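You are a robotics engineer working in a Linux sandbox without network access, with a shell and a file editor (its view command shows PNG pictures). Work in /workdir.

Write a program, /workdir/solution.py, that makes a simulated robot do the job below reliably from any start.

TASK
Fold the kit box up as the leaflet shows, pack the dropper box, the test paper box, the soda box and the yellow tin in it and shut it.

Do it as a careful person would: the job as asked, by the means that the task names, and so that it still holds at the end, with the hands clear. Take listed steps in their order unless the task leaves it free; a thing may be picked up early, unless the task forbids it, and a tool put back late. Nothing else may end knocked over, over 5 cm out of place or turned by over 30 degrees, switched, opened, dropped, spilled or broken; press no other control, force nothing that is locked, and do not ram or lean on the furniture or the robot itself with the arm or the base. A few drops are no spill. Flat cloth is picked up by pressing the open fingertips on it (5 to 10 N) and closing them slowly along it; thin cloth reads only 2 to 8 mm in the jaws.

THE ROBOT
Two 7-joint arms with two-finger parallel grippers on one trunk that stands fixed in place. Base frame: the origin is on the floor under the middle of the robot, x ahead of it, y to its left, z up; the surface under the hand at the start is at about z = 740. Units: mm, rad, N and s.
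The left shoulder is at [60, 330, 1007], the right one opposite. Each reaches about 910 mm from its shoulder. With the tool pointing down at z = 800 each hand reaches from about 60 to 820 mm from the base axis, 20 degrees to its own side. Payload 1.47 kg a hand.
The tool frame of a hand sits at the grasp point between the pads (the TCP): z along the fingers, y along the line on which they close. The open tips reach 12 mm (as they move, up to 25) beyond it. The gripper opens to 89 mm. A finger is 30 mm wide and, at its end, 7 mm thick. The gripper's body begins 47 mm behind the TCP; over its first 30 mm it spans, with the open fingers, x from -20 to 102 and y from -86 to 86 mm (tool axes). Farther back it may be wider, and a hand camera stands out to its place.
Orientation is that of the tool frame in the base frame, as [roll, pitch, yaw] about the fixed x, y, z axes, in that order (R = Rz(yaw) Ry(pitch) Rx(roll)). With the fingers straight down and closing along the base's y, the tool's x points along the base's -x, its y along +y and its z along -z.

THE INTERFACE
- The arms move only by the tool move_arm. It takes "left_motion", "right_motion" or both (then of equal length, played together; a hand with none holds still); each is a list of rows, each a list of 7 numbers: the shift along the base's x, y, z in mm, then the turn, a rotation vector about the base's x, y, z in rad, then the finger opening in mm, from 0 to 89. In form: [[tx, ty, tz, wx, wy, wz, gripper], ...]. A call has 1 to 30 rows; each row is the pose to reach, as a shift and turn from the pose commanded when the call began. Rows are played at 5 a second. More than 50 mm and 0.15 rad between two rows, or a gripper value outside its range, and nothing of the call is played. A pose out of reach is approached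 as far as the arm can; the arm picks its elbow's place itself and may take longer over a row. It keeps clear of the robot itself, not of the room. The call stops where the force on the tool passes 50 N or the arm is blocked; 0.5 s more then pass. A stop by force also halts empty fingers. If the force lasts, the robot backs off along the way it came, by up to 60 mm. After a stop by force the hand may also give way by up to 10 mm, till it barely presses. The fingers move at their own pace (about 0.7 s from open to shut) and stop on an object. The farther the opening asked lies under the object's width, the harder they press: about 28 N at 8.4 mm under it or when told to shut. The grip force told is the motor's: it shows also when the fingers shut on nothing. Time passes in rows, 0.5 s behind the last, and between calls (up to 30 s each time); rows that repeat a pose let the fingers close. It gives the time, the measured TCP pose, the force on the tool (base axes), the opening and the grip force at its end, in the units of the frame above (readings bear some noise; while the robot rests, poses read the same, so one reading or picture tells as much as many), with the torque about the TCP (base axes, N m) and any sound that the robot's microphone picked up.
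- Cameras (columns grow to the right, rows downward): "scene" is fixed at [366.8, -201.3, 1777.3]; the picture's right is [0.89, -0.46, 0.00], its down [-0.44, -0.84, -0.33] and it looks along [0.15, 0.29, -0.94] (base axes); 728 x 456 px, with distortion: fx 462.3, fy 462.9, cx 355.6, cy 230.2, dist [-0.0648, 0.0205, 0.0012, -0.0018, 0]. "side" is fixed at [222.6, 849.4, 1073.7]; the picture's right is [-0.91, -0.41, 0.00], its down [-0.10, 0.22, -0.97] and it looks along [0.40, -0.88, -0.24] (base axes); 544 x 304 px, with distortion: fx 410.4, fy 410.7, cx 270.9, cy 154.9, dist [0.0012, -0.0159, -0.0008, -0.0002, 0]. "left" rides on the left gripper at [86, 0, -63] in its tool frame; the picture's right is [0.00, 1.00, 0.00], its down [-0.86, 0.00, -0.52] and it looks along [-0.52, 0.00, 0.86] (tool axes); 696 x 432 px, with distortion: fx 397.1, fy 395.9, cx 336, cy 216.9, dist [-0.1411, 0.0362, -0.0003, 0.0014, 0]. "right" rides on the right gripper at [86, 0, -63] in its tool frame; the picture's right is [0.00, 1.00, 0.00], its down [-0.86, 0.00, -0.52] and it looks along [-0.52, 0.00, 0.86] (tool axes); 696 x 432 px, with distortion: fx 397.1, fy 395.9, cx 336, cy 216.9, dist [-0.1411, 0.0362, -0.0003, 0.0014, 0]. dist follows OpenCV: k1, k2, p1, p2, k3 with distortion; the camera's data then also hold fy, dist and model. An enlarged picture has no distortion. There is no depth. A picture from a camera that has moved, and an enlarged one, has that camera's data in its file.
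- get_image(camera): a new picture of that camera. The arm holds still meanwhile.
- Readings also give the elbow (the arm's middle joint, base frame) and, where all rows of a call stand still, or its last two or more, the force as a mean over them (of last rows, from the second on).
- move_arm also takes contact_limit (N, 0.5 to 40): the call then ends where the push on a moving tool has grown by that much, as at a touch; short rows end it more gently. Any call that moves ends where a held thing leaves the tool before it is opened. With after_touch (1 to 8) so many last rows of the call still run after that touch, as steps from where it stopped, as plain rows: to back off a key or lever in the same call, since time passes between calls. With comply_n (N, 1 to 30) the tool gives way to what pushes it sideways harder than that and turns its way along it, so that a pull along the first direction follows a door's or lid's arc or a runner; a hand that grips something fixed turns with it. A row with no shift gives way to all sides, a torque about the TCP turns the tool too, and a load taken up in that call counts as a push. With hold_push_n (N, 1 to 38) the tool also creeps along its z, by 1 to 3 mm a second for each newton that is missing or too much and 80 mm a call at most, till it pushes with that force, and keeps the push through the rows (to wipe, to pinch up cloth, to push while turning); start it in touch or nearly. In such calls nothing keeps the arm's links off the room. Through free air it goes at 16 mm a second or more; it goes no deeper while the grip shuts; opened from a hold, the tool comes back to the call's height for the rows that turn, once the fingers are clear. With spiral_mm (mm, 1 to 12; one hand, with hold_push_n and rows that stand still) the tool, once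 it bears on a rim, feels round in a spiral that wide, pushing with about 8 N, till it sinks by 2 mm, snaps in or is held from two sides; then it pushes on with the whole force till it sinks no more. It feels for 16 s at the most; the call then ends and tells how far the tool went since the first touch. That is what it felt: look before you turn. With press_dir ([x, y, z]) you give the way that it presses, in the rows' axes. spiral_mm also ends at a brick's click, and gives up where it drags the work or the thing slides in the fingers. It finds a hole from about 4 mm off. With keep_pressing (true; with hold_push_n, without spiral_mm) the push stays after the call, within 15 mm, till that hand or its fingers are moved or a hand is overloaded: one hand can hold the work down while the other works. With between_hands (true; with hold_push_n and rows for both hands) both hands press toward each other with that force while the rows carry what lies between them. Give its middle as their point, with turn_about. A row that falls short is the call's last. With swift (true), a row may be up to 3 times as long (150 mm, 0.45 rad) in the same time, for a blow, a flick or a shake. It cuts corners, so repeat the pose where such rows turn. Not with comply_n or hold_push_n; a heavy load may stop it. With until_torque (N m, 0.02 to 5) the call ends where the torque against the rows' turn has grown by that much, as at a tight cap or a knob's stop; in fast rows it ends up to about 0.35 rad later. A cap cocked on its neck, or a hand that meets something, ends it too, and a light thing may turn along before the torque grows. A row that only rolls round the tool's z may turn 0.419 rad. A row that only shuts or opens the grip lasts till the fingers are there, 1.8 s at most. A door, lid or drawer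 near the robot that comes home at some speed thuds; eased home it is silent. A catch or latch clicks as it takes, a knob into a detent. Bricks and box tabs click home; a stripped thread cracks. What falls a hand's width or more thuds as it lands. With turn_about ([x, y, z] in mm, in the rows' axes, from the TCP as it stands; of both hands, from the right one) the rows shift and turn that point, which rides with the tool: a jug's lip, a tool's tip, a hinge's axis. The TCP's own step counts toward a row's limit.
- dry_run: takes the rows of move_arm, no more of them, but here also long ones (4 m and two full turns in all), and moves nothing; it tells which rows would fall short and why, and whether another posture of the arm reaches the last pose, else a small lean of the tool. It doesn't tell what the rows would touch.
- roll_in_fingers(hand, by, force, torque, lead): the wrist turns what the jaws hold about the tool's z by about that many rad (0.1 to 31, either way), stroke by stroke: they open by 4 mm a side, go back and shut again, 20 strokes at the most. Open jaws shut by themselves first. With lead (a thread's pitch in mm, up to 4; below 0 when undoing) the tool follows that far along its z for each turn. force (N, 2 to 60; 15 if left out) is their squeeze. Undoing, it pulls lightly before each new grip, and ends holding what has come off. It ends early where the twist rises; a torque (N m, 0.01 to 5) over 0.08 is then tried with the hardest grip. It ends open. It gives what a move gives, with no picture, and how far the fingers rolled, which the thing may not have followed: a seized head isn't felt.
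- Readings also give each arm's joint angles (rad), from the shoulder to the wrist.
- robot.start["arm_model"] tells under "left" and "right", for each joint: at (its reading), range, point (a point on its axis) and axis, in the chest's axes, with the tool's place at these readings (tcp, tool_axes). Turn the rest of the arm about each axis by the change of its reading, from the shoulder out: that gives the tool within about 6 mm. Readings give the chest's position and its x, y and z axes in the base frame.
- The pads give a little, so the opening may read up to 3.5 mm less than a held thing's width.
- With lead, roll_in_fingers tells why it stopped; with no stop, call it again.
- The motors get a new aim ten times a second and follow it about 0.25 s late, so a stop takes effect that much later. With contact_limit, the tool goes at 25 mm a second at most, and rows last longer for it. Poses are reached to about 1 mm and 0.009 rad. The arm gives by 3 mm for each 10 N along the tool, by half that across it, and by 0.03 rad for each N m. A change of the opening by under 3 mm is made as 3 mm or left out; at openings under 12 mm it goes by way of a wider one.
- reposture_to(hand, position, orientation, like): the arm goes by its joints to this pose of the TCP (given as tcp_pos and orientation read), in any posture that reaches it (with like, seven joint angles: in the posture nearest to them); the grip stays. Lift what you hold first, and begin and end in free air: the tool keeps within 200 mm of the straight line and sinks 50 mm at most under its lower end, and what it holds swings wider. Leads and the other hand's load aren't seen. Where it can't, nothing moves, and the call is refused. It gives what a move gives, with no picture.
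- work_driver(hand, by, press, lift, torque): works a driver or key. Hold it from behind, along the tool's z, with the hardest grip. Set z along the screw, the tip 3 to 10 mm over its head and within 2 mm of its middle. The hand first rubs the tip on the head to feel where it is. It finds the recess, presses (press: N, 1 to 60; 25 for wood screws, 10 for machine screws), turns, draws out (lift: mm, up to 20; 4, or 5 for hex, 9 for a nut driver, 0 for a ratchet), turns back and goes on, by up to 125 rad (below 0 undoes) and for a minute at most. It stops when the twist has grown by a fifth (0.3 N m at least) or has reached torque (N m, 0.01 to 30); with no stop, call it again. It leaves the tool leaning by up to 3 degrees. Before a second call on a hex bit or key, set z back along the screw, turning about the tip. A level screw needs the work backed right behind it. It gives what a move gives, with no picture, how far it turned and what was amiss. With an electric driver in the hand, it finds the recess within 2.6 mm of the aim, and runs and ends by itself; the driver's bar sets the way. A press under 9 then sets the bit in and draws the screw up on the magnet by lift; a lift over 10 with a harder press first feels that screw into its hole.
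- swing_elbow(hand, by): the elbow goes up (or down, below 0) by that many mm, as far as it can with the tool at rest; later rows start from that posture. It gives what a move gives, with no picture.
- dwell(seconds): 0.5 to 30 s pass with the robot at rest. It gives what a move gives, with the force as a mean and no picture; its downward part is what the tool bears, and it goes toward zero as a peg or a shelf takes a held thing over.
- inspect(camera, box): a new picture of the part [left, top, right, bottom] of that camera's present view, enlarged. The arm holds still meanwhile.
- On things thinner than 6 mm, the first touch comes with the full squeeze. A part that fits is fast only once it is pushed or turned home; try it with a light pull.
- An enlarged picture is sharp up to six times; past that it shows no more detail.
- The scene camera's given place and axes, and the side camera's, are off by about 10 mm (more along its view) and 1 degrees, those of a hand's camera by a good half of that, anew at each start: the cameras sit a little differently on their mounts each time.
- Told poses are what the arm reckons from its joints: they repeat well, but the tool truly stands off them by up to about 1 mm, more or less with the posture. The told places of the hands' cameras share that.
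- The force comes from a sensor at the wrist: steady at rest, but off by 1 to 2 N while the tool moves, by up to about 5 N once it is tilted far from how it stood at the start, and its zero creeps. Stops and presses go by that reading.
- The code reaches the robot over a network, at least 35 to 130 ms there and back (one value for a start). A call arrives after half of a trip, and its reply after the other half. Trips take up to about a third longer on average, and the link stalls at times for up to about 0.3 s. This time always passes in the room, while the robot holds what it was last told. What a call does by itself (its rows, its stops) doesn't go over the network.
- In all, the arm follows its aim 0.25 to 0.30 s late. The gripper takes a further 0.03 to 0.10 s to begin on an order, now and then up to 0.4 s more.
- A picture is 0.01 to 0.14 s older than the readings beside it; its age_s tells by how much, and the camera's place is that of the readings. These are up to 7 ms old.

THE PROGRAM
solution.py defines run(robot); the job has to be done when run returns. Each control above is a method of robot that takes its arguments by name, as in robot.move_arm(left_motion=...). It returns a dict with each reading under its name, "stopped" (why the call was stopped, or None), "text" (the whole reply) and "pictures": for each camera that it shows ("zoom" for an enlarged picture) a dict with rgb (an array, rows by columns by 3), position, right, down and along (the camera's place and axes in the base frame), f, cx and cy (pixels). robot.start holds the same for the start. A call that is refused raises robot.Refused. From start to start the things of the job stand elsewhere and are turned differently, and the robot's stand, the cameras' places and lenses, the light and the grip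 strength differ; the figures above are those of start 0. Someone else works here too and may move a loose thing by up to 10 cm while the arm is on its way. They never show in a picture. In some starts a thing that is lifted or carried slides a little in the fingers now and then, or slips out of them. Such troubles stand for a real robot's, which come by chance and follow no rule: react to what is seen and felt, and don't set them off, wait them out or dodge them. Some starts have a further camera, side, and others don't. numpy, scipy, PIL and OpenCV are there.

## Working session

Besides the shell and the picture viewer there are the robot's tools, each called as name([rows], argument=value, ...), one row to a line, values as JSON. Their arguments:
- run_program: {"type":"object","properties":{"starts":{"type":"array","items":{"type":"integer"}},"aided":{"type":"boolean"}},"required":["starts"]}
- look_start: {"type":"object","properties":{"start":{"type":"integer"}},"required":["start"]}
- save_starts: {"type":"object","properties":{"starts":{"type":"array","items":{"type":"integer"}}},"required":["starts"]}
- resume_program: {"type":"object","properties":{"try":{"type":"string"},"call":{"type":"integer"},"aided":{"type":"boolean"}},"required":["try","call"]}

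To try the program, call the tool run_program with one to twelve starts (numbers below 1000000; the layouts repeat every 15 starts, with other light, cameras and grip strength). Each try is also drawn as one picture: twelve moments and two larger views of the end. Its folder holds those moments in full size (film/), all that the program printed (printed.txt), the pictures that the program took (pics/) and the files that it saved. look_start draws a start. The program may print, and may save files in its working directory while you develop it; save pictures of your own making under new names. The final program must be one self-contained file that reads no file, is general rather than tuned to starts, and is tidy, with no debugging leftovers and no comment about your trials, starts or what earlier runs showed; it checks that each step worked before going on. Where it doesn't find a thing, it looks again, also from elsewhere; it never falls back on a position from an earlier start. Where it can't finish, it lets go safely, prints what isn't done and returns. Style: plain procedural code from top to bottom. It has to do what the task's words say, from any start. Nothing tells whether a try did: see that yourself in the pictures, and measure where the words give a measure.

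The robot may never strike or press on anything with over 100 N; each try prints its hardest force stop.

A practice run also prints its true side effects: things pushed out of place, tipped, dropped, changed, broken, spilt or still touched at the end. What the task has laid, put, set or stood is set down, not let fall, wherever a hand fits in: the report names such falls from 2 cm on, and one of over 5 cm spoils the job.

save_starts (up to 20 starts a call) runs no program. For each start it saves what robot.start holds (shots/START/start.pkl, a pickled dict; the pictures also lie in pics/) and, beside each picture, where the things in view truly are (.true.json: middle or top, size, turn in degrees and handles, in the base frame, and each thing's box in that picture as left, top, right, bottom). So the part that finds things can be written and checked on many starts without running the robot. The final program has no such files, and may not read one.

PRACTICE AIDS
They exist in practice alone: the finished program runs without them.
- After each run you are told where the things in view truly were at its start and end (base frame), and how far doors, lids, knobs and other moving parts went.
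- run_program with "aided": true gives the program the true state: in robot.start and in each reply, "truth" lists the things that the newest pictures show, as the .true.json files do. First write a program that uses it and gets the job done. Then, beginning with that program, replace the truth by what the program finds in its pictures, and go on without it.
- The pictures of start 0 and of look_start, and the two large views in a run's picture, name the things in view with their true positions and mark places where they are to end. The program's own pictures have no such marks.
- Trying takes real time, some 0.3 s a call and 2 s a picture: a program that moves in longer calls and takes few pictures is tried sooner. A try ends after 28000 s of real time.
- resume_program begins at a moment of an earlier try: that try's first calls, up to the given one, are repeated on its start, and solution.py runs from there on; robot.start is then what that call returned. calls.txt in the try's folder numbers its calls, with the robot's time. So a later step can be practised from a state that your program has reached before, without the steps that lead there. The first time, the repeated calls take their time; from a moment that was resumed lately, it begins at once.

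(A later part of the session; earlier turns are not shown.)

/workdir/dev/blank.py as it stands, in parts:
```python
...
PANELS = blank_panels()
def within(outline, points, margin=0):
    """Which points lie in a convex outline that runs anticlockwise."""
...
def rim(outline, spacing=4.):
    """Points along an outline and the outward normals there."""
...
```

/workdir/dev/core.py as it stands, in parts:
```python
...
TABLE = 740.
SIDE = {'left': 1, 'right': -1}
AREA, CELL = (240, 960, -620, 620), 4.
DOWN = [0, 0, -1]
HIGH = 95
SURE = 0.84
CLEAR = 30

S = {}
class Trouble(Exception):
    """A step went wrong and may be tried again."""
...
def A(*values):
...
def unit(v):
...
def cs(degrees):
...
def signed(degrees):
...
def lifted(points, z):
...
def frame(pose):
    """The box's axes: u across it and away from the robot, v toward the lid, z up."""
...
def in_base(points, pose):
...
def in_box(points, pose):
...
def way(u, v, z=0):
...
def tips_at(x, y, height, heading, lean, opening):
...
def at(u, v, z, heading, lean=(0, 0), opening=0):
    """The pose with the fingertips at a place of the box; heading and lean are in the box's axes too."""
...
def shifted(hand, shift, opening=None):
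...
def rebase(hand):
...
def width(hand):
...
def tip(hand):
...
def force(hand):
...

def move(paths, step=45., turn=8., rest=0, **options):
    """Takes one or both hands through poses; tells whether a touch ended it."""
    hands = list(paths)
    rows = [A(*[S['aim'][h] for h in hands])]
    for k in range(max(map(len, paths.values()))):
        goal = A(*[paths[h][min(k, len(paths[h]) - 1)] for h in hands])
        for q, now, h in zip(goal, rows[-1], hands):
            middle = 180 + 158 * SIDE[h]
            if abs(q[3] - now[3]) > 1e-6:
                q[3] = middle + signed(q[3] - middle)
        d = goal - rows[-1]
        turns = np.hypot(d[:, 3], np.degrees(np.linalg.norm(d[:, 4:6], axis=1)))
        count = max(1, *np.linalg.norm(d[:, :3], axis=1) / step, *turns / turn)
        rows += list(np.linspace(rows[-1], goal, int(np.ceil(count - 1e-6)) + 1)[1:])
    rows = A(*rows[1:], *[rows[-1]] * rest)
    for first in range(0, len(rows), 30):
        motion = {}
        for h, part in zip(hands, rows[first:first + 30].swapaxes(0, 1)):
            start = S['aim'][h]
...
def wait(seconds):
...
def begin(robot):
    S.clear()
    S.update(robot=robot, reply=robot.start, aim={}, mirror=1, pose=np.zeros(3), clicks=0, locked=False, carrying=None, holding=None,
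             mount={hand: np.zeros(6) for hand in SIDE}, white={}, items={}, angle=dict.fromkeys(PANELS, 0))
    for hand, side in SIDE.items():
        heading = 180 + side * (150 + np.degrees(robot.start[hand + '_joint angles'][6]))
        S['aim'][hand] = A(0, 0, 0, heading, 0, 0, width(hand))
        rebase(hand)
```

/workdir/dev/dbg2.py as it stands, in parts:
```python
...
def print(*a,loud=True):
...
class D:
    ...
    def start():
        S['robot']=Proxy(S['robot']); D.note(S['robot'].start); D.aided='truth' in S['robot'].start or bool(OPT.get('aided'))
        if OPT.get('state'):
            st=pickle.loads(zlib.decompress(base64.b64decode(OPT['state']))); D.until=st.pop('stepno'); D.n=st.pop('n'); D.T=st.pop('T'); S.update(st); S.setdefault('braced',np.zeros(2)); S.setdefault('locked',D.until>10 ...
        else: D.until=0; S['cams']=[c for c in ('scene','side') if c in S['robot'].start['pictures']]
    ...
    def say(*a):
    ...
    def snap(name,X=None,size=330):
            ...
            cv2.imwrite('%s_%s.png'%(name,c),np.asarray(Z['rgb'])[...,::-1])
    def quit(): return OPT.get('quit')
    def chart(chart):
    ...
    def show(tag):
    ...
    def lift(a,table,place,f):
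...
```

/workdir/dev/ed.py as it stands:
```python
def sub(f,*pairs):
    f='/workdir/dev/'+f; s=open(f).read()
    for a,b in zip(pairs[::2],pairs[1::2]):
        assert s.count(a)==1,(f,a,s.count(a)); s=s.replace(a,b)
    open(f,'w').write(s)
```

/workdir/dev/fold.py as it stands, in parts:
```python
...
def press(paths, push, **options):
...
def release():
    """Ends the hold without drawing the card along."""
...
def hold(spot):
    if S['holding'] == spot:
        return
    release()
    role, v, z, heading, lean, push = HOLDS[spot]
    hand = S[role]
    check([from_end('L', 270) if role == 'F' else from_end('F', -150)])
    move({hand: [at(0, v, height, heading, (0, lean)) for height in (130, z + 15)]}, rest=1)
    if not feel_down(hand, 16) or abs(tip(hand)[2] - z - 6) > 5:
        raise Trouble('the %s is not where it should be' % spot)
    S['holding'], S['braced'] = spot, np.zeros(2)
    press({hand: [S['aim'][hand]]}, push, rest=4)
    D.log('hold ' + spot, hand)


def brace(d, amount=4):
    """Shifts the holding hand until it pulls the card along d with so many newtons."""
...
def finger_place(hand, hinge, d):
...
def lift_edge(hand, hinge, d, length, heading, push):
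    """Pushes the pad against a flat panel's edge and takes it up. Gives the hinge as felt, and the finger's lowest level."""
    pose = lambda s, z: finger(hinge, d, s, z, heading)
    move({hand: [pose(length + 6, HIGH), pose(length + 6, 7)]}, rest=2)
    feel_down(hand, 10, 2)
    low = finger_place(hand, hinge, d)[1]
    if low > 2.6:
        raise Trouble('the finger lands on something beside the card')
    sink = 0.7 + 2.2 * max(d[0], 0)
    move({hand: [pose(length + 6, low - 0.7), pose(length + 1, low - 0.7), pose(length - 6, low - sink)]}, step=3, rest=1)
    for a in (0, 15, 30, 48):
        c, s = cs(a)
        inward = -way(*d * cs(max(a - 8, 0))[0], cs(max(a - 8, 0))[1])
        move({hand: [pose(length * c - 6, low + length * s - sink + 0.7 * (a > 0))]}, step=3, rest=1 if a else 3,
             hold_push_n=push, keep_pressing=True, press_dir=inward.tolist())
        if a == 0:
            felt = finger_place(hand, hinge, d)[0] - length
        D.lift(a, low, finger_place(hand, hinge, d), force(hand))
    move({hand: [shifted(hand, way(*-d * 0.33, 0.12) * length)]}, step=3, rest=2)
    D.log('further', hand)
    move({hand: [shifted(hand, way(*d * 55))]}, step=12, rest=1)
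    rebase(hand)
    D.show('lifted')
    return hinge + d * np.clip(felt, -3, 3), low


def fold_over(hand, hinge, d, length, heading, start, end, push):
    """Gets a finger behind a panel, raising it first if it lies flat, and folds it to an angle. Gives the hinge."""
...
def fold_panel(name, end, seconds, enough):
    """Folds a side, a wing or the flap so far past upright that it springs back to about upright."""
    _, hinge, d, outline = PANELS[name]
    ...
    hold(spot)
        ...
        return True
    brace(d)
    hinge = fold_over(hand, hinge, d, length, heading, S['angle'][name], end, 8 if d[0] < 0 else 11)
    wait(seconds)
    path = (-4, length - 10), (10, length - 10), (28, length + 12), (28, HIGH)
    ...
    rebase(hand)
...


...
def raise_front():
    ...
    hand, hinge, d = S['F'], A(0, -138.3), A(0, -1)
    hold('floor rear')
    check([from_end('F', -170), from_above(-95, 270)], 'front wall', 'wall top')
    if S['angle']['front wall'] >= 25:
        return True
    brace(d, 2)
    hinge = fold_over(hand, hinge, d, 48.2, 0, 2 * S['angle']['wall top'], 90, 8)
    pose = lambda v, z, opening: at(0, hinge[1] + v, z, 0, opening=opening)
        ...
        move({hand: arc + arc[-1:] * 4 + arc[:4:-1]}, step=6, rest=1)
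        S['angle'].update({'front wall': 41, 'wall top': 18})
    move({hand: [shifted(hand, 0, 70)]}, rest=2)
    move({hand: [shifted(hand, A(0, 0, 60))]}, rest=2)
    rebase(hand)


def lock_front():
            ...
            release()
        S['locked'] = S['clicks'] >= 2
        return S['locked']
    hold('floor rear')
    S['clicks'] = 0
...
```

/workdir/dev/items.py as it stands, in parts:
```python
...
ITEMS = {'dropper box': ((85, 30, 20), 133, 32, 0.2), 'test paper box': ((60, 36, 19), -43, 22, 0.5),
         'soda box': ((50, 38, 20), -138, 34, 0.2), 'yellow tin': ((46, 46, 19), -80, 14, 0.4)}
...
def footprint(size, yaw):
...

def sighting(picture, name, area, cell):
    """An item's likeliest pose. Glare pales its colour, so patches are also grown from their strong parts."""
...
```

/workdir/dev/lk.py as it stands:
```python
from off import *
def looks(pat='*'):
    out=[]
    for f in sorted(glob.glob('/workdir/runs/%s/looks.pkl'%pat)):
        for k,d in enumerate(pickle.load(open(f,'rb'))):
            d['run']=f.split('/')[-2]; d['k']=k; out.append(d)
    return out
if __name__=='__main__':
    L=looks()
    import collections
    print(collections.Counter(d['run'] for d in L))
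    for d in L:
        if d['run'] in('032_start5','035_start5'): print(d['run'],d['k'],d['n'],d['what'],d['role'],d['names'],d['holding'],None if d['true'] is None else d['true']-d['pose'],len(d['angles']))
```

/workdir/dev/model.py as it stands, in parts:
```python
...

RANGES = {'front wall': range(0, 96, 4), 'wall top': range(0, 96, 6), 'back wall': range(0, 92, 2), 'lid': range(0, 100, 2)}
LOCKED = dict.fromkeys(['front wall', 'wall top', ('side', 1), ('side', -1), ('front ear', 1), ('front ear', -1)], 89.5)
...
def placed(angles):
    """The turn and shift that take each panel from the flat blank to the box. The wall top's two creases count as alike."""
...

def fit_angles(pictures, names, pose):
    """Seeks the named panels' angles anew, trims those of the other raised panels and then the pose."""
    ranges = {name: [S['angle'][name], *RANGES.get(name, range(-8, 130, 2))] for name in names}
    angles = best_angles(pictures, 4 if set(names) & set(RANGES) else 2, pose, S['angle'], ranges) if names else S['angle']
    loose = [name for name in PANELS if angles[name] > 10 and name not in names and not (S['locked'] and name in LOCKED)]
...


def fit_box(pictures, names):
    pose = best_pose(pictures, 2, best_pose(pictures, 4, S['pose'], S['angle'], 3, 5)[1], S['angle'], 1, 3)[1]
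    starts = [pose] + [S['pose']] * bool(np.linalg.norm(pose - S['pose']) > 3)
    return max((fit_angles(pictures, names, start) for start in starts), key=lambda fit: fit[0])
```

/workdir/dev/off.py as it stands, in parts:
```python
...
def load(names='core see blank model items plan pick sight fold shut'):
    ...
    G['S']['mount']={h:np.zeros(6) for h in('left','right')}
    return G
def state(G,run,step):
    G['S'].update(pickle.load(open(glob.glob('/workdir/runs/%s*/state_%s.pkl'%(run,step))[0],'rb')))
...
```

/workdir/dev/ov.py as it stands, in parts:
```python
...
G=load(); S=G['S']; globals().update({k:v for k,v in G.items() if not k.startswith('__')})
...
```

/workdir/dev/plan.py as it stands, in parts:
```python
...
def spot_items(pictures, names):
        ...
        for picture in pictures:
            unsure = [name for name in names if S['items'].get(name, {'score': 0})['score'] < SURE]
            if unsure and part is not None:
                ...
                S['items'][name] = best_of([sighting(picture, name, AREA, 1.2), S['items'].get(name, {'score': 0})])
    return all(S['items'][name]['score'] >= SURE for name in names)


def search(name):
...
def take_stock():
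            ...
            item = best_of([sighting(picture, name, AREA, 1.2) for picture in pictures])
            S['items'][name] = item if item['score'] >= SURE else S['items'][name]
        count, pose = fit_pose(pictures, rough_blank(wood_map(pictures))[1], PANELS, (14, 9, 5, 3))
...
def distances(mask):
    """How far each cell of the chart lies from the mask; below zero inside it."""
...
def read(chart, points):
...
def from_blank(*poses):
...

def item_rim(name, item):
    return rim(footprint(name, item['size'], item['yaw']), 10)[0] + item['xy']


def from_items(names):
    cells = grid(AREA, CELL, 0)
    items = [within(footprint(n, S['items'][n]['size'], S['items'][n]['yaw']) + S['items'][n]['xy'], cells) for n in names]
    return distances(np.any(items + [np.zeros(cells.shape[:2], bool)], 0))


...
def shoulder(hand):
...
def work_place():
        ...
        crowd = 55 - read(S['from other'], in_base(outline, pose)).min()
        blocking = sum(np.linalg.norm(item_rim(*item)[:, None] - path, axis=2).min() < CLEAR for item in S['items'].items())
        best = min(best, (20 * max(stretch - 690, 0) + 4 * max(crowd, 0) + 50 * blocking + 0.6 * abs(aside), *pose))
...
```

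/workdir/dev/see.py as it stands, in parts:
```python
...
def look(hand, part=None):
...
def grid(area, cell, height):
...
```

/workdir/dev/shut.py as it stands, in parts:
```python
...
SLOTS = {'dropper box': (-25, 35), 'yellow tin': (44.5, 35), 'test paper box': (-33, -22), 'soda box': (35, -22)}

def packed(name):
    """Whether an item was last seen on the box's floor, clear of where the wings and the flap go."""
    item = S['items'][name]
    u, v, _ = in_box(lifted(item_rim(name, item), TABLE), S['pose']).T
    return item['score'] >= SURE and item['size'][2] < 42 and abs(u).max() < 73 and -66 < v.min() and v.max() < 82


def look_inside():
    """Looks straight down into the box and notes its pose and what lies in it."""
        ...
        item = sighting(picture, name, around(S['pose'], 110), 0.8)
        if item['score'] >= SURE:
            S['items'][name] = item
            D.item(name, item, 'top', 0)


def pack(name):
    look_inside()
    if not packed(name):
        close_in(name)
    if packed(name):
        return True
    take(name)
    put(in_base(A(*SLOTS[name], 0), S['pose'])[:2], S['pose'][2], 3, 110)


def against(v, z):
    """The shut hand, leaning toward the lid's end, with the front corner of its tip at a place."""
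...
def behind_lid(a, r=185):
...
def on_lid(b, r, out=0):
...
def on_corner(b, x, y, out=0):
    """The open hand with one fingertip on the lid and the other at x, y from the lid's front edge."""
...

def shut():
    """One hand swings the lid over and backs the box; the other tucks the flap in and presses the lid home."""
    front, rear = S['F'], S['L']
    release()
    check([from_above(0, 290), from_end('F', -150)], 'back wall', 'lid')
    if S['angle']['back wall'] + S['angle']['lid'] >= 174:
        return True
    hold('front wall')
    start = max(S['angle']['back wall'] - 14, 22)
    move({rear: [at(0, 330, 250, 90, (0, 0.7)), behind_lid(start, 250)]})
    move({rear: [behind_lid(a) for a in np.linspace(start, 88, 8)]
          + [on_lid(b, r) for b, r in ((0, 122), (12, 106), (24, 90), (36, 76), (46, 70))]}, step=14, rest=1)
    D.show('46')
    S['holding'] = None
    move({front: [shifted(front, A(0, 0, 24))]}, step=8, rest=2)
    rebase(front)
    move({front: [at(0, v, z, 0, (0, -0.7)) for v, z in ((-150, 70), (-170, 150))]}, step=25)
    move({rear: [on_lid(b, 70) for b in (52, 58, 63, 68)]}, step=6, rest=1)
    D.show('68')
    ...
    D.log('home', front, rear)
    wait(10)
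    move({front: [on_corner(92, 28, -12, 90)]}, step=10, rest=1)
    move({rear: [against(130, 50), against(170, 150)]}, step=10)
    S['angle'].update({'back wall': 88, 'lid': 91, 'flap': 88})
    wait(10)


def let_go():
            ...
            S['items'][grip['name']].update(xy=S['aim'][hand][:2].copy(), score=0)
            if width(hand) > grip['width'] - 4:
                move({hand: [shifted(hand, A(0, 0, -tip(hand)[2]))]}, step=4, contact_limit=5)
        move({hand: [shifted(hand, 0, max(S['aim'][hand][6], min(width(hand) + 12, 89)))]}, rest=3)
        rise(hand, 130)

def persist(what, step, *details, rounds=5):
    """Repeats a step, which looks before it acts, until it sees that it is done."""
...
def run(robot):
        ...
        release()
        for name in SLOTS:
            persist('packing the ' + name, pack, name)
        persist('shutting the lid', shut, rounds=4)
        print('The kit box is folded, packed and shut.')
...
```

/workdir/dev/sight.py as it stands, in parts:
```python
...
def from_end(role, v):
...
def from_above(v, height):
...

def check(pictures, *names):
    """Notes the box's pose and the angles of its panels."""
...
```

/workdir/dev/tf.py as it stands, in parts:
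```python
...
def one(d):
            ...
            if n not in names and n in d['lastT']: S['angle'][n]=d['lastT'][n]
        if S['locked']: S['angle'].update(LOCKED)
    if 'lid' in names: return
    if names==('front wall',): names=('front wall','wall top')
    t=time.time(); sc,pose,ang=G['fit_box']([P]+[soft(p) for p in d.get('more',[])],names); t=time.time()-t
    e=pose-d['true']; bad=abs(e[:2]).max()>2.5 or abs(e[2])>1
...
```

```bash
cd /workdir/dev; python3 - <<'E'
from ed import sub
sub('core.py', "SURE = 0.84\n", "",
 """            middle = 180 + 158 * SIDE[h]
            if abs(q[3] - now[3]) > 1e-6:
                q[3] = middle + signed(q[3] - middle)
""", """            if abs(q[3] - now[3]) > 1e-6:
                q[3] = wound(h, q[3])
""",
 "def move(paths,", '''def wound(hand, heading):
    """A heading as the wrist reaches it."""
    centre = 180 + 158 * SIDE[hand]
    return centre + signed(heading - centre)


def move(paths,''',
 "white={}, items={}, angle", "white={}, items={}, fallen=set(), angle")
sub('items.py', "def sighting(", '''def sure(name, item):
    """Whether a sighting will do. An item that has fallen may lean, and then fits less well."""
    return item['score'] >= (0.72 if name in S['fallen'] else 0.84)


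def sighting(''')
sub('plan.py', "if S['items'].get(name, {'score': 0})['score'] < SURE]", "if not sure(name, S['items'].get(name, {'score': 0}))]",
 "all(S['items'][name]['score'] >= SURE for name in names)", "all(sure(name, S['items'][name]) for name in names)",
 "item if item['score'] >= SURE else", "item if sure(name, item) else",
 """def item_rim(name, item):
    return rim(footprint(name, item['size'], item['yaw']), 10)[0] + item['xy']
""", """def item_rim(item):
    return rim(footprint(item['size'], item['yaw']), 10)[0] + item['xy']
""",
 """    items = [within(footprint(n, S['items'][n]['size'], S['items'][n]['yaw']) + S['items'][n]['xy'], cells) for n in names]
    return distances(np.any(items + [np.zeros(cells.shape[:2], bool)], 0))
""", """    items = [S['items'][name] for name in names]
    return distances(np.any([within(footprint(item['size'], item['yaw']) + item['xy'], cells) for item in items], 0))
""",
 "np.linalg.norm(item_rim(*item)[:, None] - path, axis=2).min() < CLEAR for item in S['items'].items())", "np.linalg.norm(item_rim(item)[:, None] - path, axis=2).min() < CLEAR for item in S['items'].values())")
E
cat > pick.py <<'E'


# Handling the items

def overreach(hand, xy, height, lean):
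    """How far a place lies beyond the arm's reach, as a shift toward the shoulder."""
    back = shoulder(hand) - xy
    return unit(back) * max(np.linalg.norm(back) - np.sqrt(726 ** 2 - height ** 2) + 14 - 230 * lean @ unit(back), 0)


def rise(hand, height):
    up = height - tip(hand)[2]
    if up > 5:
        q = S['aim'][hand]
        move({hand: [shifted(hand, A(0, 0, min(up, 50))), shifted(hand, A(*overreach(hand, q[:2], height, q[4:6]), up))]})


def reaching(hand, xy, height, heading, opening, pitch=0):
    """An upright pose over a place, leaning toward the shoulder as far as it takes to get there."""
    lean = cs(heading) * pitch
    return tips_at(*xy, height, heading, lean + overreach(hand, xy, height, lean) / 230, opening)


def raised_rims():
    """Points on the rims of the box's raised panels, in the base frame."""
    places = placed(S['angle'])
    points = np.vstack([lifted(FACES[name][0], 1.5) @ places[name][0].T + places[name][1] for name in PANELS])
    return in_base(points[points[:, 2] > 10], S['pose'])


def headroom(path, opening, margin):
    """How high the fingertips have to stay for the hand to clear the box along rows of x, y and heading."""
    points, (c, s) = raised_rims(), cs(path[:, 2:])
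    dx, dy = points[:, 0] - path[:, :1], points[:, 1] - path[:, 1:2]
    x, y, z = dx * c + dy * s, abs(dy * c - dx * s), points[:, 2] - TABLE + margin + 0 * dx
    jaw = opening / 2
    parts = [(-15, 15, jaw + 7, 0), (-15, 15, jaw + 14, 20), (-20, 20, jaw + 42, 45), (0, 102, 20, 62), (-52, 37, 50, 100)]
    if S['carrying']:
        parts.append((-35, 35, jaw, -S['carrying']['low']))
    return max((z - level)[(x > back - margin) & (x < front + margin) & (y < half + margin)].max(initial=0)
               for back, front, half, level in parts)


def travel(hand, xy, height, heading, opening, pitch=0):
    """Goes to a place, over everything on the way. A load is kept low, and goes round the raised lid where there is room."""
    start, heading = S['aim'][hand][[0, 1, 3]], wound(hand, heading)
    breadth = max(opening, width(hand))
    detours = [[(u, v, 0) for v in vs] for u in (125, 150, 175) for vs in ((40,), (340, 40))]
    best = (np.inf,)
    for corners in [[]] + detours * bool(S['carrying'] and S['locked']):
        stops = [A(*place, heading) for place in [in_base(A(*corner), S['pose'])[:2] for corner in corners] + [xy]]
        path = np.vstack([np.linspace(a, b, 20) for a, b in zip([start] + stops, stops)])
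        level = max(headroom(path, breadth, 18), height)
        room = read(S['from other'], path[:, :2] + 102 * cs(path[:, 2]).T)
        cost = level + 0.05 * np.linalg.norm(np.diff(path[:, :2], axis=0), axis=1).sum() + 5 * max(min(room[0], 0) - room.min(), 0)
        best = min(best, (cost, level, stops), key=lambda route: route[0])
    _, level, stops = best
    D.route(level, stops)
    rise(hand, level)
    level = max(level, min(tip(hand)[2], 240))
    poses = [(stop[:2], level) for stop in stops] + [(xy, max(height, headroom(stops[-1][None], breadth, 8)))]
    move({hand: [reaching(hand, place, z, heading, opening, pitch) for place, z in poses]}, step=36, rest=2)


def stand_by(hand):
    place = A(440, 420 * SIDE[hand])
    if np.linalg.norm(S['aim'][hand][:2] - place) > 60:
        travel(hand, place, 250, 60 * SIDE[hand], 89)


def grasp(name):
    """How awkward the best way to take an item is, and the hand and heading for it."""
    item = S['items'][name]
    hand = 'left' if item['xy'][1] > 0 else 'right'
    others = from_items(set(ITEMS) - {name})
    length, across, _ = item['size']
    best = (np.inf,)
    for heading in np.arange(0, 360, 15) if length == across else item['yaw'] + A(0, 180):
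        x, y = cs(heading), cs(heading + 90)
        fingers = item['xy'] + A(*[x * a + y * b * (across / 2 + 13) for a in (-15, 0, 15) for b in (1, -1)])
        lean = reaching(hand, item['xy'], 0, heading, 0)[4:6]
        cost = (8 * max(10 - read(others, fingers).min(), 0) + 3 * max(12 - read(S['from other'], fingers).min(), 0)
                + max(30 - read(S['from other'], item['xy'] + 100 * x), 0)
                + 6 * max(40 - abs(signed(heading - 180 + 22 * SIDE[hand])), 0)
                + 100 * abs(lean @ y) + 100 * max(lean @ x, 0) + 0.05 * abs(signed(heading))
                + sum(weight * max(headroom(A((*item['xy'], heading)), across + 16, margin) - margin - 6, 0)
                      for weight, margin in ((10, 0), (0.5, 12))))
        best = min(best, (cost, hand, heading))
    return best


def around(xy, radius):
    return xy[0] - radius, xy[0] + radius, xy[1] - radius, xy[1] + radius


def close_in(name):
    """Brings a hand over an item and makes sure of its pose from there."""
    for height, turn in ((80, 0), (190, 0), (110, 25), (80, 0), (190, 0), (110, -25), (80, 0)):
        _, hand, heading = grasp(name)
        stand_by('left' if hand == 'right' else 'right')
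        was = S['items'][name]['xy']
        travel(hand, was, height + 40 * (name in S['fallen']), heading + turn, 89)
        item = sighting(look(hand), name, around(was, 190), 0.8)
        D.item(name, item, hand, heading)
        if sure(name, item):
            S['items'][name] = item
            if np.linalg.norm(item['xy'] - was) < 30 and grasp(name)[1] == hand:
                return
        elif height == 190:
            search(name)
    raise Trouble("the %s can't be made out" % name)


def nudge(name):
    """Draws an item by its top toward free room. One that stands on end tips over."""
    _, hand, heading = grasp(name)
    item = S['items'][name]
    top, others, walls = item['size'][2], from_items(set(ITEMS) - {name}), raised_rims()[:, :2]

    def room(d):
        outline = item_rim(item) + 28 * d
        return min(read(others, outline).min(), read(S['from rim'], outline).min(),
                   np.linalg.norm(outline[:, None] - walls, axis=2).min(initial=99))
    d = max(cs(item['yaw'] + (A(90, 270) if top > 42 else np.arange(0, 360, 45))).T, key=room)
    travel(hand, item['xy'], top + 40, heading, 0)
    if not move({hand: [shifted(hand, A(0, 0, top - 6 - tip(hand)[2]))]}, step=3, contact_limit=2):
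        raise Trouble('the %s is not felt' % name)
    move({hand: [S['aim'][hand]] * 3 + [shifted(hand, A(*32 * d, 0))]}, step=4, rest=2, hold_push_n=4, press_dir=DOWN)
    rebase(hand)
    item.update(xy=item['xy'] + 28 * d, score=0)
    rise(hand, 120)


def take(name):
    """Grips an item across its narrow way. Tells whether it could; one that stands on end or is hemmed in is nudged instead."""
    cost, hand, heading = grasp(name)
    item = S['items'][name]
    across, top = item['size'][1:]
    if top > 42 or cost > 350 or item.get('blocked'):
        return nudge(name)
    lean = reaching(hand, item['xy'], 30, heading, 0)[4:6]
    floor = 3 * within(PANELS['floor'][3], in_box(A(*item['xy'], TABLE), S['pose']))
    low = max(top - 14, 3 + abs(lean @ cs(heading)) * 15 + abs(lean @ cs(heading + 90)) * (across / 2 + 12))
    pose = lambda z, opening: tips_at(*(item['xy'] + lean * (z - top / 2)), floor + z, heading, lean, opening)
    travel(hand, item['xy'], top + 60, heading, across + 16)
    move({hand: [pose(top + z, across + 16) for z in ((36,) if S['fallen'] else (30, 12))]}, step=20, rest=2)
    if move({hand: [pose(low, across + 16)]}, step=4, contact_limit=6):
        raise Trouble('a finger lands beside the %s too soon' % name)
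    move({hand: [pose(low, across - 9)]}, rest=3)
    D.say('grip', name, width(hand), low, lean, cost)
    if not -5 < width(hand) - across < 2.5:
        raise Trouble('the %s is not in the jaws' % name)
    S['carrying'] = dict(name=name, hand=hand, heading=heading, pitch=lean @ cs(heading), low=low, width=width(hand))
    return True


def put(xy, yaw, floor):
    """Carries the held item to a place, feels it down on a floor and lets go."""
    grip = S['carrying']
    hand, heading, opening = grip['hand'], signed(2 * yaw) / 2, S['aim'][grip['hand']][6]

    def pose(z, along=0):
        return reaching(hand, xy + cs(heading) * (along + grip['pitch'] * (z - 10)), floor + z, heading, opening, grip['pitch'])
    move({hand: [shifted(hand, A(0, 0, 20))]}, step=10)
    travel(hand, xy, 50, heading, opening, grip['pitch'])
    for along in (0, 4, -4):
        if width(hand) < grip['width'] - 4:
            raise Trouble('the %s has slipped out' % grip['name'])
        move({hand: [pose(grip['low'] + 30, along)]}, step=20, rest=2)
        touched = move({hand: [pose(grip['low'] - 4, along)]}, step=2.5, contact_limit=4)
        D.say('put', grip['name'], touched, tip(hand), grip['low'], width(hand))
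        if tip(hand)[2] < floor + grip['low'] + 14:
            break
    move({hand: [shifted(hand, 0, grip['width'] + 10)]}, rest=3)
    S['carrying'] = None
    S['items'][grip['name']].update(xy=xy, yaw=heading, score=0)
    rise(hand, 100)


def parking(name, swept):
    """The nearest free place for an item, and its yaw there."""
    item, grip = S['items'][name], S['carrying']
    others = from_items(set(ITEMS) - {name})
    spots = grid(AREA, 2 * CELL, 0)[..., :2].reshape(-1, 2)
    best = (np.inf,)
    for yaw in (0, 45, 88, 135):
        outline = spots[:, None] + rim(footprint(item['size'], yaw), 10)[0]
        lack = lambda chart, wanted: np.maximum(wanted - read(chart, outline).min(1), 0)
        cost = (30 * lack(swept, CLEAR + 6) + 30 * lack(S['from rim'], 6) + 2 * lack(S['from other'], 35) + 6 * lack(others, 28)
                + 3 * np.maximum(np.linalg.norm(spots - shoulder(grip['hand']), axis=1) - 700, 0)
                + 0.3 * np.linalg.norm(spots - item['xy'], axis=1) + 0.1 * abs(signed(2 * yaw) / 2 - signed(grip['heading'])))
        best = min(best, (cost.min(), *spots[cost.argmin()], yaw))
    D.say('park', name, best)
    return A(*best[1:3]), best[3]


def make_room(goal):
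    """Sets aside the items that lie where the blank has to pass. Tells whether the way was already free."""
    swept = from_blank(*np.linspace(S['pose'], goal, 6))
    blocking = [name for name, item in S['items'].items() if read(swept, item_rim(item)).min() < CLEAR - 5]
    if blocking:
        name = min(blocking, key=grasp)
        close_in(name)
        if take(name):
            put(*parking(name, swept), 0)
    return not blocking
E
```

```text
(no output)
```

```bash
cd /workdir/dev; python3 - <<'E'
from ed import sub
sub('core.py', "clicks=0, locked", "clicks=0, misses=0, locked")
sub('pick.py', """    if top > 42 or cost > 350 or item.get('blocked'):
        return nudge(name)
""", """    S['misses'] += 1
    if top > 42 or cost > 350 or S['misses'] % 3 == 0:
        return nudge(name)
""",
"""    S['carrying'] = dict(name=name,""", """    S['misses'] = 0
    S['carrying'] = dict(name=name,""")
sub('model.py', """def fit_angles(pictures, names, pose):
    \"\"\"Seeks the named panels' angles anew, trims those of the other raised panels and then the pose.\"\"\"
    ranges = {name: [S['angle'][name], *RANGES.get(name, range(-8, 130, 2))] for name in names}
""", """def fit_angles(pictures, names, pose, ranges):
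    \"\"\"Seeks the named panels' angles anew, trims those of the other raised panels and then the pose.\"\"\"
    ranges = {name: [S['angle'][name], *ranges.get(name, range(-8, 130, 2))] for name in names}
""",
"def fit_box(pictures, names):", "def fit_box(pictures, names, ranges):",
"fit_angles(pictures, names, start) for", "fit_angles(pictures, names, start, ranges) for",
", 'back wall': range(0, 92, 2), 'lid': range(0, 100, 2)}", ", 'back wall': range(0, 70, 2)}")
sub('sight.py', "def check(pictures, *names):", "def check(pictures, *names, ranges=RANGES):", "fit_box(pictures, names)", "fit_box(pictures, names, ranges)")
sub('fold.py', """    press({hand: [S['aim'][hand]]}, push, rest=4)
""", """    for share in (0.5, 1):
        press({hand: [S['aim'][hand]]}, share * push, rest=3)
""",
"""    for a in (0, 15, 30, 48):
        c, s = cs(a)
        inward = -way(*d * cs(max(a - 8, 0))[0], cs(max(a - 8, 0))[1])
        move({hand: [pose(length * c - 6, low + length * s - sink + 0.7 * (a > 0))]}, step=3, rest=1 if a else 3,
             hold_push_n=push, keep_pressing=True, press_dir=inward.tolist())
        if a == 0:
            felt = finger_place(hand, hinge, d)[0] - length
        D.lift(a, low, finger_place(hand, hinge, d), force(hand))
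""", """    for arc, slope in (((0, 0, 0), 0), ((8, 20, 32), 12), ((40, 48), 36)):
        path = [pose(length * c - 6, low + length * s - sink + 0.7 * (s > 0)) for c, s in cs(arc).T]
        move({hand: path}, rest=1, hold_push_n=push, keep_pressing=True, press_dir=(-way(*d * cs(slope)[0], cs(slope)[1])).tolist())
        if slope == 0:
            felt = finger_place(hand, hinge, d)[0] - length
        D.lift(arc[-1], low, finger_place(hand, hinge, d), force(hand))
""",
"""    brace(d)
    hinge = fold_over(hand, hinge, d, length, heading, S['angle'][name], end, 8 if d[0] < 0 else 11)
""", """    brace(d, 4 if d[0] < 0 else 6)
    hinge = fold_over(hand, hinge, d, length, heading, S['angle'][name], end, 8 if d[0] < 0 else 13)
""",
"""    hold('floor rear')
    check([from_end('F', -170), from_above(-95, 270)], 'front wall', 'wall top')
    if S['angle']['front wall'] >= 25:
        return True
    brace(d, 2)
""", """    hold('floor rear')
    check([from_end('F', -170), from_above(-95, 270)], 'front wall', 'wall top')
    if S['angle']['front wall'] >= 25:
        return True
    brace(d, 2)
""",
"""        S['angle'].update({'front wall': 41, 'wall top': 18})
""", """        S['angle'].update({'front wall': 41, 'wall top': 18})
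        release()
""",
"""        S['locked'] = S['clicks'] >= 2
        return S['locked']
""", """        S['angle'].update(LOCKED)
        S['locked'] = S['clicks'] >= 2
        return S['locked']
""")
sub('shut.py', """def packed(name):
    \"\"\"Whether an item was last seen on the box's floor, clear of where the wings and the flap go.\"\"\"
    item = S['items'][name]
    u, v, _ = in_box(lifted(item_rim(name, item), TABLE), S['pose']).T
    return item['score'] >= SURE and item['size'][2] < 42 and abs(u).max() < 73 and -66 < v.min() and v.max() < 82
""", """def inside(name):
    \"\"\"Whether an item was last seen on the box's floor, clear of where the wings and the flap go.\"\"\"
    item = S['items'][name]
    u, v, _ = in_box(lifted(item_rim(item), TABLE), S['pose']).T
    return sure(name, item) and item['size'][2] < 42 and abs(u).max() < 73 and -66 < v.min() and v.max() < 82


def packed(name):
    \"\"\"Whether an item lies inside and leaves room for those that are still to come.\"\"\"
    outline = in_box(lifted(item_rim(S['items'][name]), TABLE), S['pose'])[:, :2]
    return inside(name) and not any((abs(outline - SLOTS[other]) < A(*ITEMS[other][0][:2]) / 2 + (-2, 8)).all(1).any()
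                                    for other in SLOTS if not inside(other))
""",
"""        if item['score'] >= SURE:
            S['items'][name] = item
            D.item(name, item, 'top', 0)


def pack(name):
    look_inside()
    if not packed(name):
        close_in(name)
    if packed(name):
        return True
    take(name)
    put(in_base(A(*SLOTS[name], 0), S['pose'])[:2], S['pose'][2], 3, 110)
""", """        if sure(name, item):
            S['items'][name] = item
            D.item(name, item, 'top', 0)
        elif item['score'] < 0.5 and inside(name):
            S['items'][name]['score'] = 0


def pack():
    \"\"\"Puts the next item into its slot. Tells whether all lie in the box.\"\"\"
    look_inside()
    for name in sorted(SLOTS, key=lambda name: name not in S['fallen']):
        if not packed(name):
            close_in(name)
        if not packed(name):
            if take(name):
                put(in_base(A(*SLOTS[name], 0), S['pose'])[:2], S['pose'][2], 3)
            return False
    return True
""",
"""def shut():
    \"\"\"One hand swings the lid over and backs the box; the other tucks the flap in and presses the lid home.\"\"\"
    front, rear = S['F'], S['L']
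    release()
    check([from_above(0, 290), from_end('F', -150)], 'back wall', 'lid')
    if S['angle']['back wall'] + S['angle']['lid'] >= 174:
        return True
    hold('front wall')
    start = max(S['angle']['back wall'] - 14, 22)
    move({rear: [at(0, 330, 250, 90, (0, 0.7)), behind_lid(start, 250)]})
    move({rear: [behind_lid(a) for a in np.linspace(start, 88, 8)]
          + [on_lid(b, r) for b, r in ((0, 122), (12, 106), (24, 90), (36, 76), (46, 70))]}, step=14, rest=1)
    D.show('46')
    S['holding'] = None
    move({front: [shifted(front, A(0, 0, 24))]}, step=8, rest=2)
    rebase(front)
    move({front: [at(0, v, z, 0, (0, -0.7)) for v, z in ((-150, 70), (-170, 150))]}, step=25)
""", """def lid_angle():
    \"\"\"How far the lid has swung from the flat blank; 180 degrees is shut.\"\"\"
    if S['angle']['lid'] > 0:
        picture = from_above(0, 400)
        covered = all(sighting(picture, name, around(S['pose'], 100), 1)['score'] < 0.6 for name in ITEMS)
        ranges = {'back wall': (82, 88), 'lid': range(50, 100, 2)} if covered else {'back wall': range(30, 92, 6), 'lid': range(0, 64, 2)}
        S['angle'].update({'back wall': 88, 'lid': 90} if covered else {'back wall': 50, 'lid': 46})
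        check([picture, from_end('F', -150)], 'back wall', 'lid', ranges=ranges)
    return S['angle']['back wall'] + S['angle']['lid']


def shut():
    \"\"\"One hand swings the lid over and backs the box; the other tucks the flap in and presses the lid home.\"\"\"
    front, rear = S['F'], S['L']
    swung = lid_angle()
    if swung >= 177:
        return True
    if swung < 125:
        hold('front wall')
        S['angle']['lid'] = 46
        move({rear: [at(0, 330, 250, 90, (0, 0.7)), behind_lid(24, 250)]})
        move({rear: [behind_lid(a) for a in np.linspace(24, 88, 8)]
              + [on_lid(b, r) for b, r in ((0, 122), (12, 106), (24, 90), (36, 76), (46, 70))]}, step=14, rest=1)
        D.show('46')
        S['holding'] = None
        move({front: [shifted(front, A(0, 0, 24))]}, step=8, rest=2)
        rebase(front)
        move({front: [at(0, v, z, 0, (0, -0.7)) for v, z in ((-150, 70), (-170, 150))]}, step=25)
    else:
        move({rear: [at(0, 200, 220, 90, (0, 0.7)), on_lid(30, 70, 25), on_lid(46, 70)]}, step=25)
""",
"""    wait(10)
    move({front: [on_corner(92, 28, -12, 90)]}, step=10, rest=1)
    move({rear: [against(130, 50), against(170, 150)]}, step=10)
    S['angle'].update({'back wall': 88, 'lid': 91, 'flap': 88})
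    wait(10)
""", """    D.show('home')
    wait(10)
    move({front: [on_corner(92, 28, -12, 90)]}, step=10, rest=1)
    move({rear: [against(130, 50), against(170, 150)]}, step=10)
    S['angle']['flap'] = 88
    wait(10)
    D.show('left'); D.snap('shut%d' % D.n)
""",
"""            if width(hand) > grip['width'] - 4:
                move({hand: [shifted(hand, A(0, 0, -tip(hand)[2]))]}, step=4, contact_limit=5)
""", """            S['fallen'].add(grip['name'])
            if width(hand) > grip['width'] - 4:
                move({hand: [shifted(hand, A(0, 0, -tip(hand)[2]))]}, step=4, contact_limit=5)
""",
"""        for name in SLOTS:
            persist('packing the ' + name, pack, name)
""", """        persist('packing', pack, rounds=16)
""",
"*details, rounds=5)", "*details, rounds=6)")
sub('dbg2.py', "    def quit():", """    def route(level,stops):
        if S['carrying']: D.say('route %.0f'%level,*[in_box(A(*s[:2],TABLE),S['pose'])[:2].round() for s in stops])
    def quit():""",
"S.setdefault('braced',np.zeros(2));", "S.setdefault('fallen',set()); S.setdefault('misses',0);")
sub('tf.py', "for p in d.get('more',[])],names)", "for p in d.get('more',[])],names,RANGES)")
sub('off.py', "    return G\n", "    G['S'].update(fallen=set(),misses=0,carrying=None)\n    return G\n")
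E
grep -n "SURE\|item_rim(\|footprint(\|near_lid\|on_blank" core.py see.py blank.py model.py items.py plan.py pick.py sight.py fold.py shut.py dbg2.py | cut -c1-170; python3 build.py cheat aided v=0; python3 -m pyflakes ../solution.py 2>&1 | head
```

```text
blank.py:36:def on_blank(points):
blank.py:52:    free = ~np.any([on_blank(points + normals * d) for d in (1, 4, 8)], 0)
items.py:27:def footprint(size, yaw):
plan.py:98:    return distances(np.any([on_blank(in_box(cells, pose)) for pose in poses], 0))
plan.py:101:def item_rim(item):
plan.py:102:    return rim(footprint(item['size'], item['yaw']), 10)[0] + item['xy']
plan.py:108:    return distances(np.any([within(footprint(item['size'], item['yaw']) + item['xy'], cells) for item in items], 0))
plan.py:141:        blocking = sum(np.linalg.norm(item_rim(item)[:, None] - path, axis=2).min() < CLEAR for item in S['items'].values())
pick.py:121:        outline = item_rim(item) + 28 * d
pick.py:189:        outline = spots[:, None] + rim(footprint(item['size'], yaw), 10)[0]
pick.py:202:    blocking = [name for name, item in S['items'].items() if read(swept, item_rim(item)).min() < CLEAR - 5]
shut.py:11:    u, v, _ = in_box(lifted(item_rim(item), TABLE), S['pose']).T
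shut.py:17:    outline = in_box(lifted(item_rim(S['items'][name]), TABLE), S['pose'])[:, :2]
1538 lines
python3.13: No module named pyflakes
```

```bash
cd /workdir/dev; cat > t12.py <<'E'
from ov import *
class DD(Quiet):
    def route(s,level,stops): print('     route %.0f'%level,*[in_box(A(*p[:2],TABLE),S['pose'])[:2].round() for p in stops])
G['D']=DD()
G['move']=lambda *a,**k: None
G['rise']=lambda *a,**k: None
for r in (1,2,3,4,7,9,12,13):
    state(G,'040_start%d'%r+'/../040_start%d'%r,15) if 0 else S.update(pickle.load(open('/workdir/runs/040_start%d/state_15.pkl'%r,'rb')))
    S.update(locked=True); S['angle'].update(LOCKED)
    print(r,S['pose'],S['angle']['back wall'])
    for n in ITEMS:
        t=time.time(); c,h,hd=grasp(n); it=S['items'][n]
        print('  ',n,in_box(A(*it['xy'],TABLE),S['pose'])[:2].round(),'cost %.0f'%c,h,hd,'look %.0f'%headroom(A((*it['xy'],hd)),89,8),'%.2fs'%(time.time()-t))
        S['carrying']=dict(low=6); S['aim'][h]=A(*it['xy'],770,wound(h,hd),0,0,it['size'][1]-9); S['reply'][h+'_gripper_width']=it['size'][1]
        travel(h,in_base(A(*SLOTS[n],0),S['pose'])[:2],50,signed(2*S['pose'][2])/2,it['size'][1]-9); S['carrying']=None
E
python3 t12.py
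```

```text
1 [515.9 -79.6   0.5] 39.0
   dropper box [194. -85.] cost 2 right 44.0 look 0 0.36s
     route 74 [-25.  35.]
   test paper box [ 20. 464.] cost 2 left 316.0 look 0 0.05s
     route 72 [150. 340.] [150.  40.] [-33. -22.]
   soda box [ 217. -165.] cost 4 right 70.0 look 0 0.04s
     route 74 [ 35. -22.]
   yellow tin [220. 503.] cost 0 left 0 look 0 0.17s
     route 72 [125.  40.] [44. 35.]
2 [467.6  22.6 181.5] 40.0
   dropper box [145. 427.] cost 6 right 126.0 look 0 0.04s
     route 72 [150. 340.] [150.  40.] [-25.  35.]
   test paper box [  77. -251.] cost 2 left 314.0 look 0 0.04s
     route 74 [-33. -22.]
   soda box [197. 320.] cost 37 right 52.0 look 0 0.04s
     route 72 [125.  40.] [ 35. -22.]
   yellow tin [ 262. -195.] cost 0 left 0 look 0 0.17s
     route 74 [45. 35.]
3 [513.  -62.8  -0.3] 40.0
   dropper box [ 298. -221.] cost 22 right 92.0 look 0 0.04s
     route 74 [-25.  35.]
   test paper box [165. 310.] cost 4 left 272.0 look 0 0.04s
     route 72 [175.  40.] [-33. -22.]
   soda box [  35. -250.] cost 2 right 32.0 look 0 0.04s
     route 74 [ 35. -22.]
   yellow tin [118. 403.] cost 0 left 0 look 0 0.18s
     route 199 [44. 35.]
4 [571.1  87.9 179.9] 40.0
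   dropper box [ 78. 475.] cost 7 right 140.0 look 0 0.05s
     route 72 [150. 340.] [150.  40.] [-25.  35.]
   test paper box [ 238. -123.] cost 24 left 72.0 look 0 0.04s
     route 74 [-33. -22.]
   soda box [214. 134.] cost 28 right 318.0 look 0 0.05s
     route 72 [ 35. -22.]
   yellow tin [ 172. -195.] cost 0 left 0 look 0 0.16s
     route 74 [44. 35.]
7 [466.9  49.8 180.8] 40.0
   dropper box [-57. 469.] cost 135 right 58.0 look 0 0.05s
     route 72 [150. 340.] [150.  40.] [-25.  35.]
   test paper box [ -16. -322.] cost 74 left 318.0 look 0 0.05s
     route 74 [-33. -22.]
   soda box [ 66. 397.] cost 7 right 134.0 look 0 0.05s
     route 72 [150. 340.] [150.  40.] [ 35. -22.]
   yellow tin [  78. -241.] cost 0 left 0 look 0 0.20s
     route 74 [44. 35.]
9 [567.2 -80.8  -0.4] 41.0
   dropper box [ -40. -268.] cost 1 right 16.0 look 0 0.05s
     route 74 [-25.  35.]
   test paper box [-56. 398.] cost 2 left 316.0 look 0 0.05s
     route 72 [150. 340.] [150.  40.] [-33. -22.]
   soda box [  60. -292.] cost 1 right 28.0 look 0 0.05s
     route 74 [ 35. -22.]
   yellow tin [ 34. 389.] cost 0 left 0 look 0 0.19s
     route 72 [150. 340.] [150.  40.] [44. 35.]
12 [576.8 -76.3   1. ] 40.0
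   dropper box [  19. -232.] cost 0 right 0.0 look 0 0.05s
     route 74 [-25.  35.]
   test paper box [112. 406.] cost 2 left 314.0 look 0 0.05s
     route 72 [150. 340.] [150.  40.] [-33. -22.]
   soda box [ 156. -195.] cost 4 right 82.0 look 0 0.05s
     route 74 [ 35. -22.]
   yellow tin [193. 311.] cost 0 left 0 look 0 0.19s
     route 72 [125.  40.] [45. 35.]
13 [516.3  76.4 181.3] 40.0
   dropper box [112. 407.] cost 2 right 44.0 look 0 0.05s
     route 72 [150. 340.] [150.  40.] [-25.  35.]
   test paper box [ 173. -278.] cost 31 left 220.0 look 0 0.05s
     route 74 [-33. -22.]
   soda box [219. 436.] cost 1 right 18.0 look 0 0.05s
     route 72 [125.  40.] [ 35. -22.]
   yellow tin [ 200. -202.] cost 0 left 0 look 0 0.19s
     route 74 [44. 35.]
```

```bash
cd /workdir/dev; python3 - <<'E'
from ed import sub
sub('pick.py', """        room = read(S['from other'], path[:, :2] + 102 * cs(path[:, 2]).T)
""", """        room = np.minimum(read(S['from other'], path) - 30, read(S['from other'], path[:, :2] + 102 * cs(path[:, 2]).T) + 30)
""")
E
python3 t12.py | grep -A8 '^3 '; python3 build.py cheat aided v=0
```

```text
3 [513.  -62.8  -0.3] 40.0
   dropper box [ 298. -221.] cost 22 right 92.0 look 0 0.03s
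     route 74 [-25.  35.]
   test paper box [165. 310.] cost 4 left 272.0 look 0 0.04s
     route 72 [175.  40.] [-33. -22.]
   soda box [  35. -250.] cost 2 right 32.0 look 0 0.03s
     route 74 [ 35. -22.]
   yellow tin [118. 403.] cost 0 left 0 look 0 0.17s
     route 83 [175.  40.] [44. 35.]
1538 lines
```

```bash
cd /workdir/dev; python3 build.py cheat aided v=0 resume=040_start3:15
```

```text
/workdir/runs/040_start3/state_15.pkl call 365
1538 lines
```

resume_program(try="040_start3", call=365, aided=true)

```text
start 3: the program ran to its end; ended at 1109 s after 249 calls; force stops 0; side effects: none; picture: runs/041_start3/film.png
truly, at the start (base frame, mm): kit box middle [546.0, -1.0, 741.0], turned 17.0 degrees; dropper box middle [813.0, -287.0, 750.0], turned 89.0 degrees; kit box inside top [545.0, 0.0, 743.0], turned 17.0 degrees; test paper box middle [657.0, 230.0, 749.0], turned 116.0 degrees; soda box middle [547.0, -315.0, 750.0], turned 31.0 degrees; yellow tin middle [630.0, 339.0, 749.0], turned -72.0 degrees; kit box left lid wing middle [391.0, 181.0, 741.0], turned to 0.0 degrees (shut 90.0, open 0.0); kit box lid middle [483.0, 206.0, 741.0], turned to -0.0 degrees (shut 90.0, open 0.0); kit box lid flap middle [454.0, 302.0, 741.0], turned to 0.0 degrees (shut 90.0, open 0.0); kit box left back ear middle [413.0, 73.0, 741.0], turned to 0.0 degrees (shut 90.0, open 0.0); kit box back wall middle [514.0, 105.0, 741.0], turned to -0.0 degrees (shut 90.0, open 0.0); kit box right lid wing middle [573.0, 236.0, 741.0], turned to 0.0 degrees (shut 90.0, open 0.0); kit box left front ear middle [477.0, -140.0, 741.0], turned to -0.0 degrees (shut 90.0, open 0.0); kit box right back ear middle [615.0, 135.0, 741.0],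 turned to 0.0 degrees (shut 90.0, open 0.0); kit box left side middle [445.0, -32.0, 741.0], turned to 0.0 degrees (shut 90.0, open 0.0); kit box inner wall middle [594.0, -159.0, 741.0], turned to 0.0 degrees (shut 90.0, open 0.0)
truly, at the end (base frame, mm): kit box middle [513.0, -69.0, 741.0], turned 0.0 degrees; dropper box middle [562.0, -91.0, 778.0], turned 26.0 degrees; kit box inside top [513.0, -67.0, 743.0], turned 0.0 degrees; test paper box middle [680.0, 251.0, 749.0], turned 88.0 degrees; soda box middle [547.0, -315.0, 750.0], turned 31.0 degrees; yellow tin middle [630.0, 339.0, 749.0], turned -72.0 degrees; kit box lid flap middle [512.0, 187.0, 888.0], turned to 51.1 degrees (shut 90.0, open 0.0); silica gel tin middle [495.0, -511.0, 746.0], turned -90.0 degrees; clothes peg middle [495.0, 556.0, 745.0], turned -70.0 degrees; small crucible middle [510.0, -591.0, 754.0], turned -90.0 degrees; crucible shelf middle [610.0, -511.0, 754.0], turned -20.0 degrees; peg pot middle [610.0, 541.0, 760.0], turned -90.0 degrees; kit box left lid wing middle [435.0, 112.0, 837.0], turned to 88.7 degrees (shut 90.0, open 0.0); kit box wall top middle [513.0, -152.0, 789.0], turned to 92.2 degrees (shut 90.0, open 0.0); small crucible middle [510.0, -661.0, 754.0], turned -90.0 degrees; kit box lid middle [512.0, 121.0, 820.0], turned to -0.7 degrees (shut 90.0, open 0.0)
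truly, parts that move: kit box left lid wing turns from 90 (shut) to 0 (open) degrees: 0 at the start, -0.1 to 150.5 on the way, 88.7 at the end; kit box lid turns from 90 (shut) to 0 (open) degrees: -0 at the start, -0.7 to 12.4 on the way, -0.7 at the end; kit box lid flap turns from 90 (shut) to 0 (open) degrees: 0 at the start, -0.1 to 160.5 on the way, 51.1 at the end; kit box left back ear turns from 90 (shut) to 0 (open) degrees: 0 at the start, -2.1 to 144.6 on the way, 85.1 at the end; kit box back wall turns from 90 (shut) to 0 (open) degrees: -0 at the start, -0.2 to 37.6 on the way, 37.6 at the end; kit box right lid wing turns from 90 (shut) to 0 (open) degrees: 0 at the start, 0 to 152.9 on the way, 89.8 at the end; kit box left front ear turns from 90 (shut) to 0 (open) degrees: -0 at the start, -2.2 to 147 on the way, 89.6 at the end; kit box right back ear turns from 90 (shut) to 0 (open) degrees: 0 at the start, -2.5 to 144.7 on the way, 85.1 at the end
   #380 stopped: stopped in row 12 (right hand): the held thing left the tool; the commanded pose is now th l[-74.1 486.8 249.6] F[-0.2 -0.5  0.5] r[-18.5  28.9  76.4] F[ 0.8 -0.9  0.6]
packing: stopped in row 12 (right hand): the held thing left the tool; the commanded pose is now the measured one
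packing: the dropper box is not felt
packing: the dropper box is not felt
packing: the dropper box is not felt
packing: the dropper box is not felt
packing: the dropper box is not felt
packing: the dropper box is not felt
packing: the dropper box is not felt
packing: the dropper box is not felt
packing: the dropper box is not felt
packing: the dropper box is not felt
packing: the dropper box is not felt
packing: the dropper box is not felt
packing: the dropper box is not felt
packing: the dropper box is not felt
packing: the dropper box is not felt
Not done: packing did not work.
```

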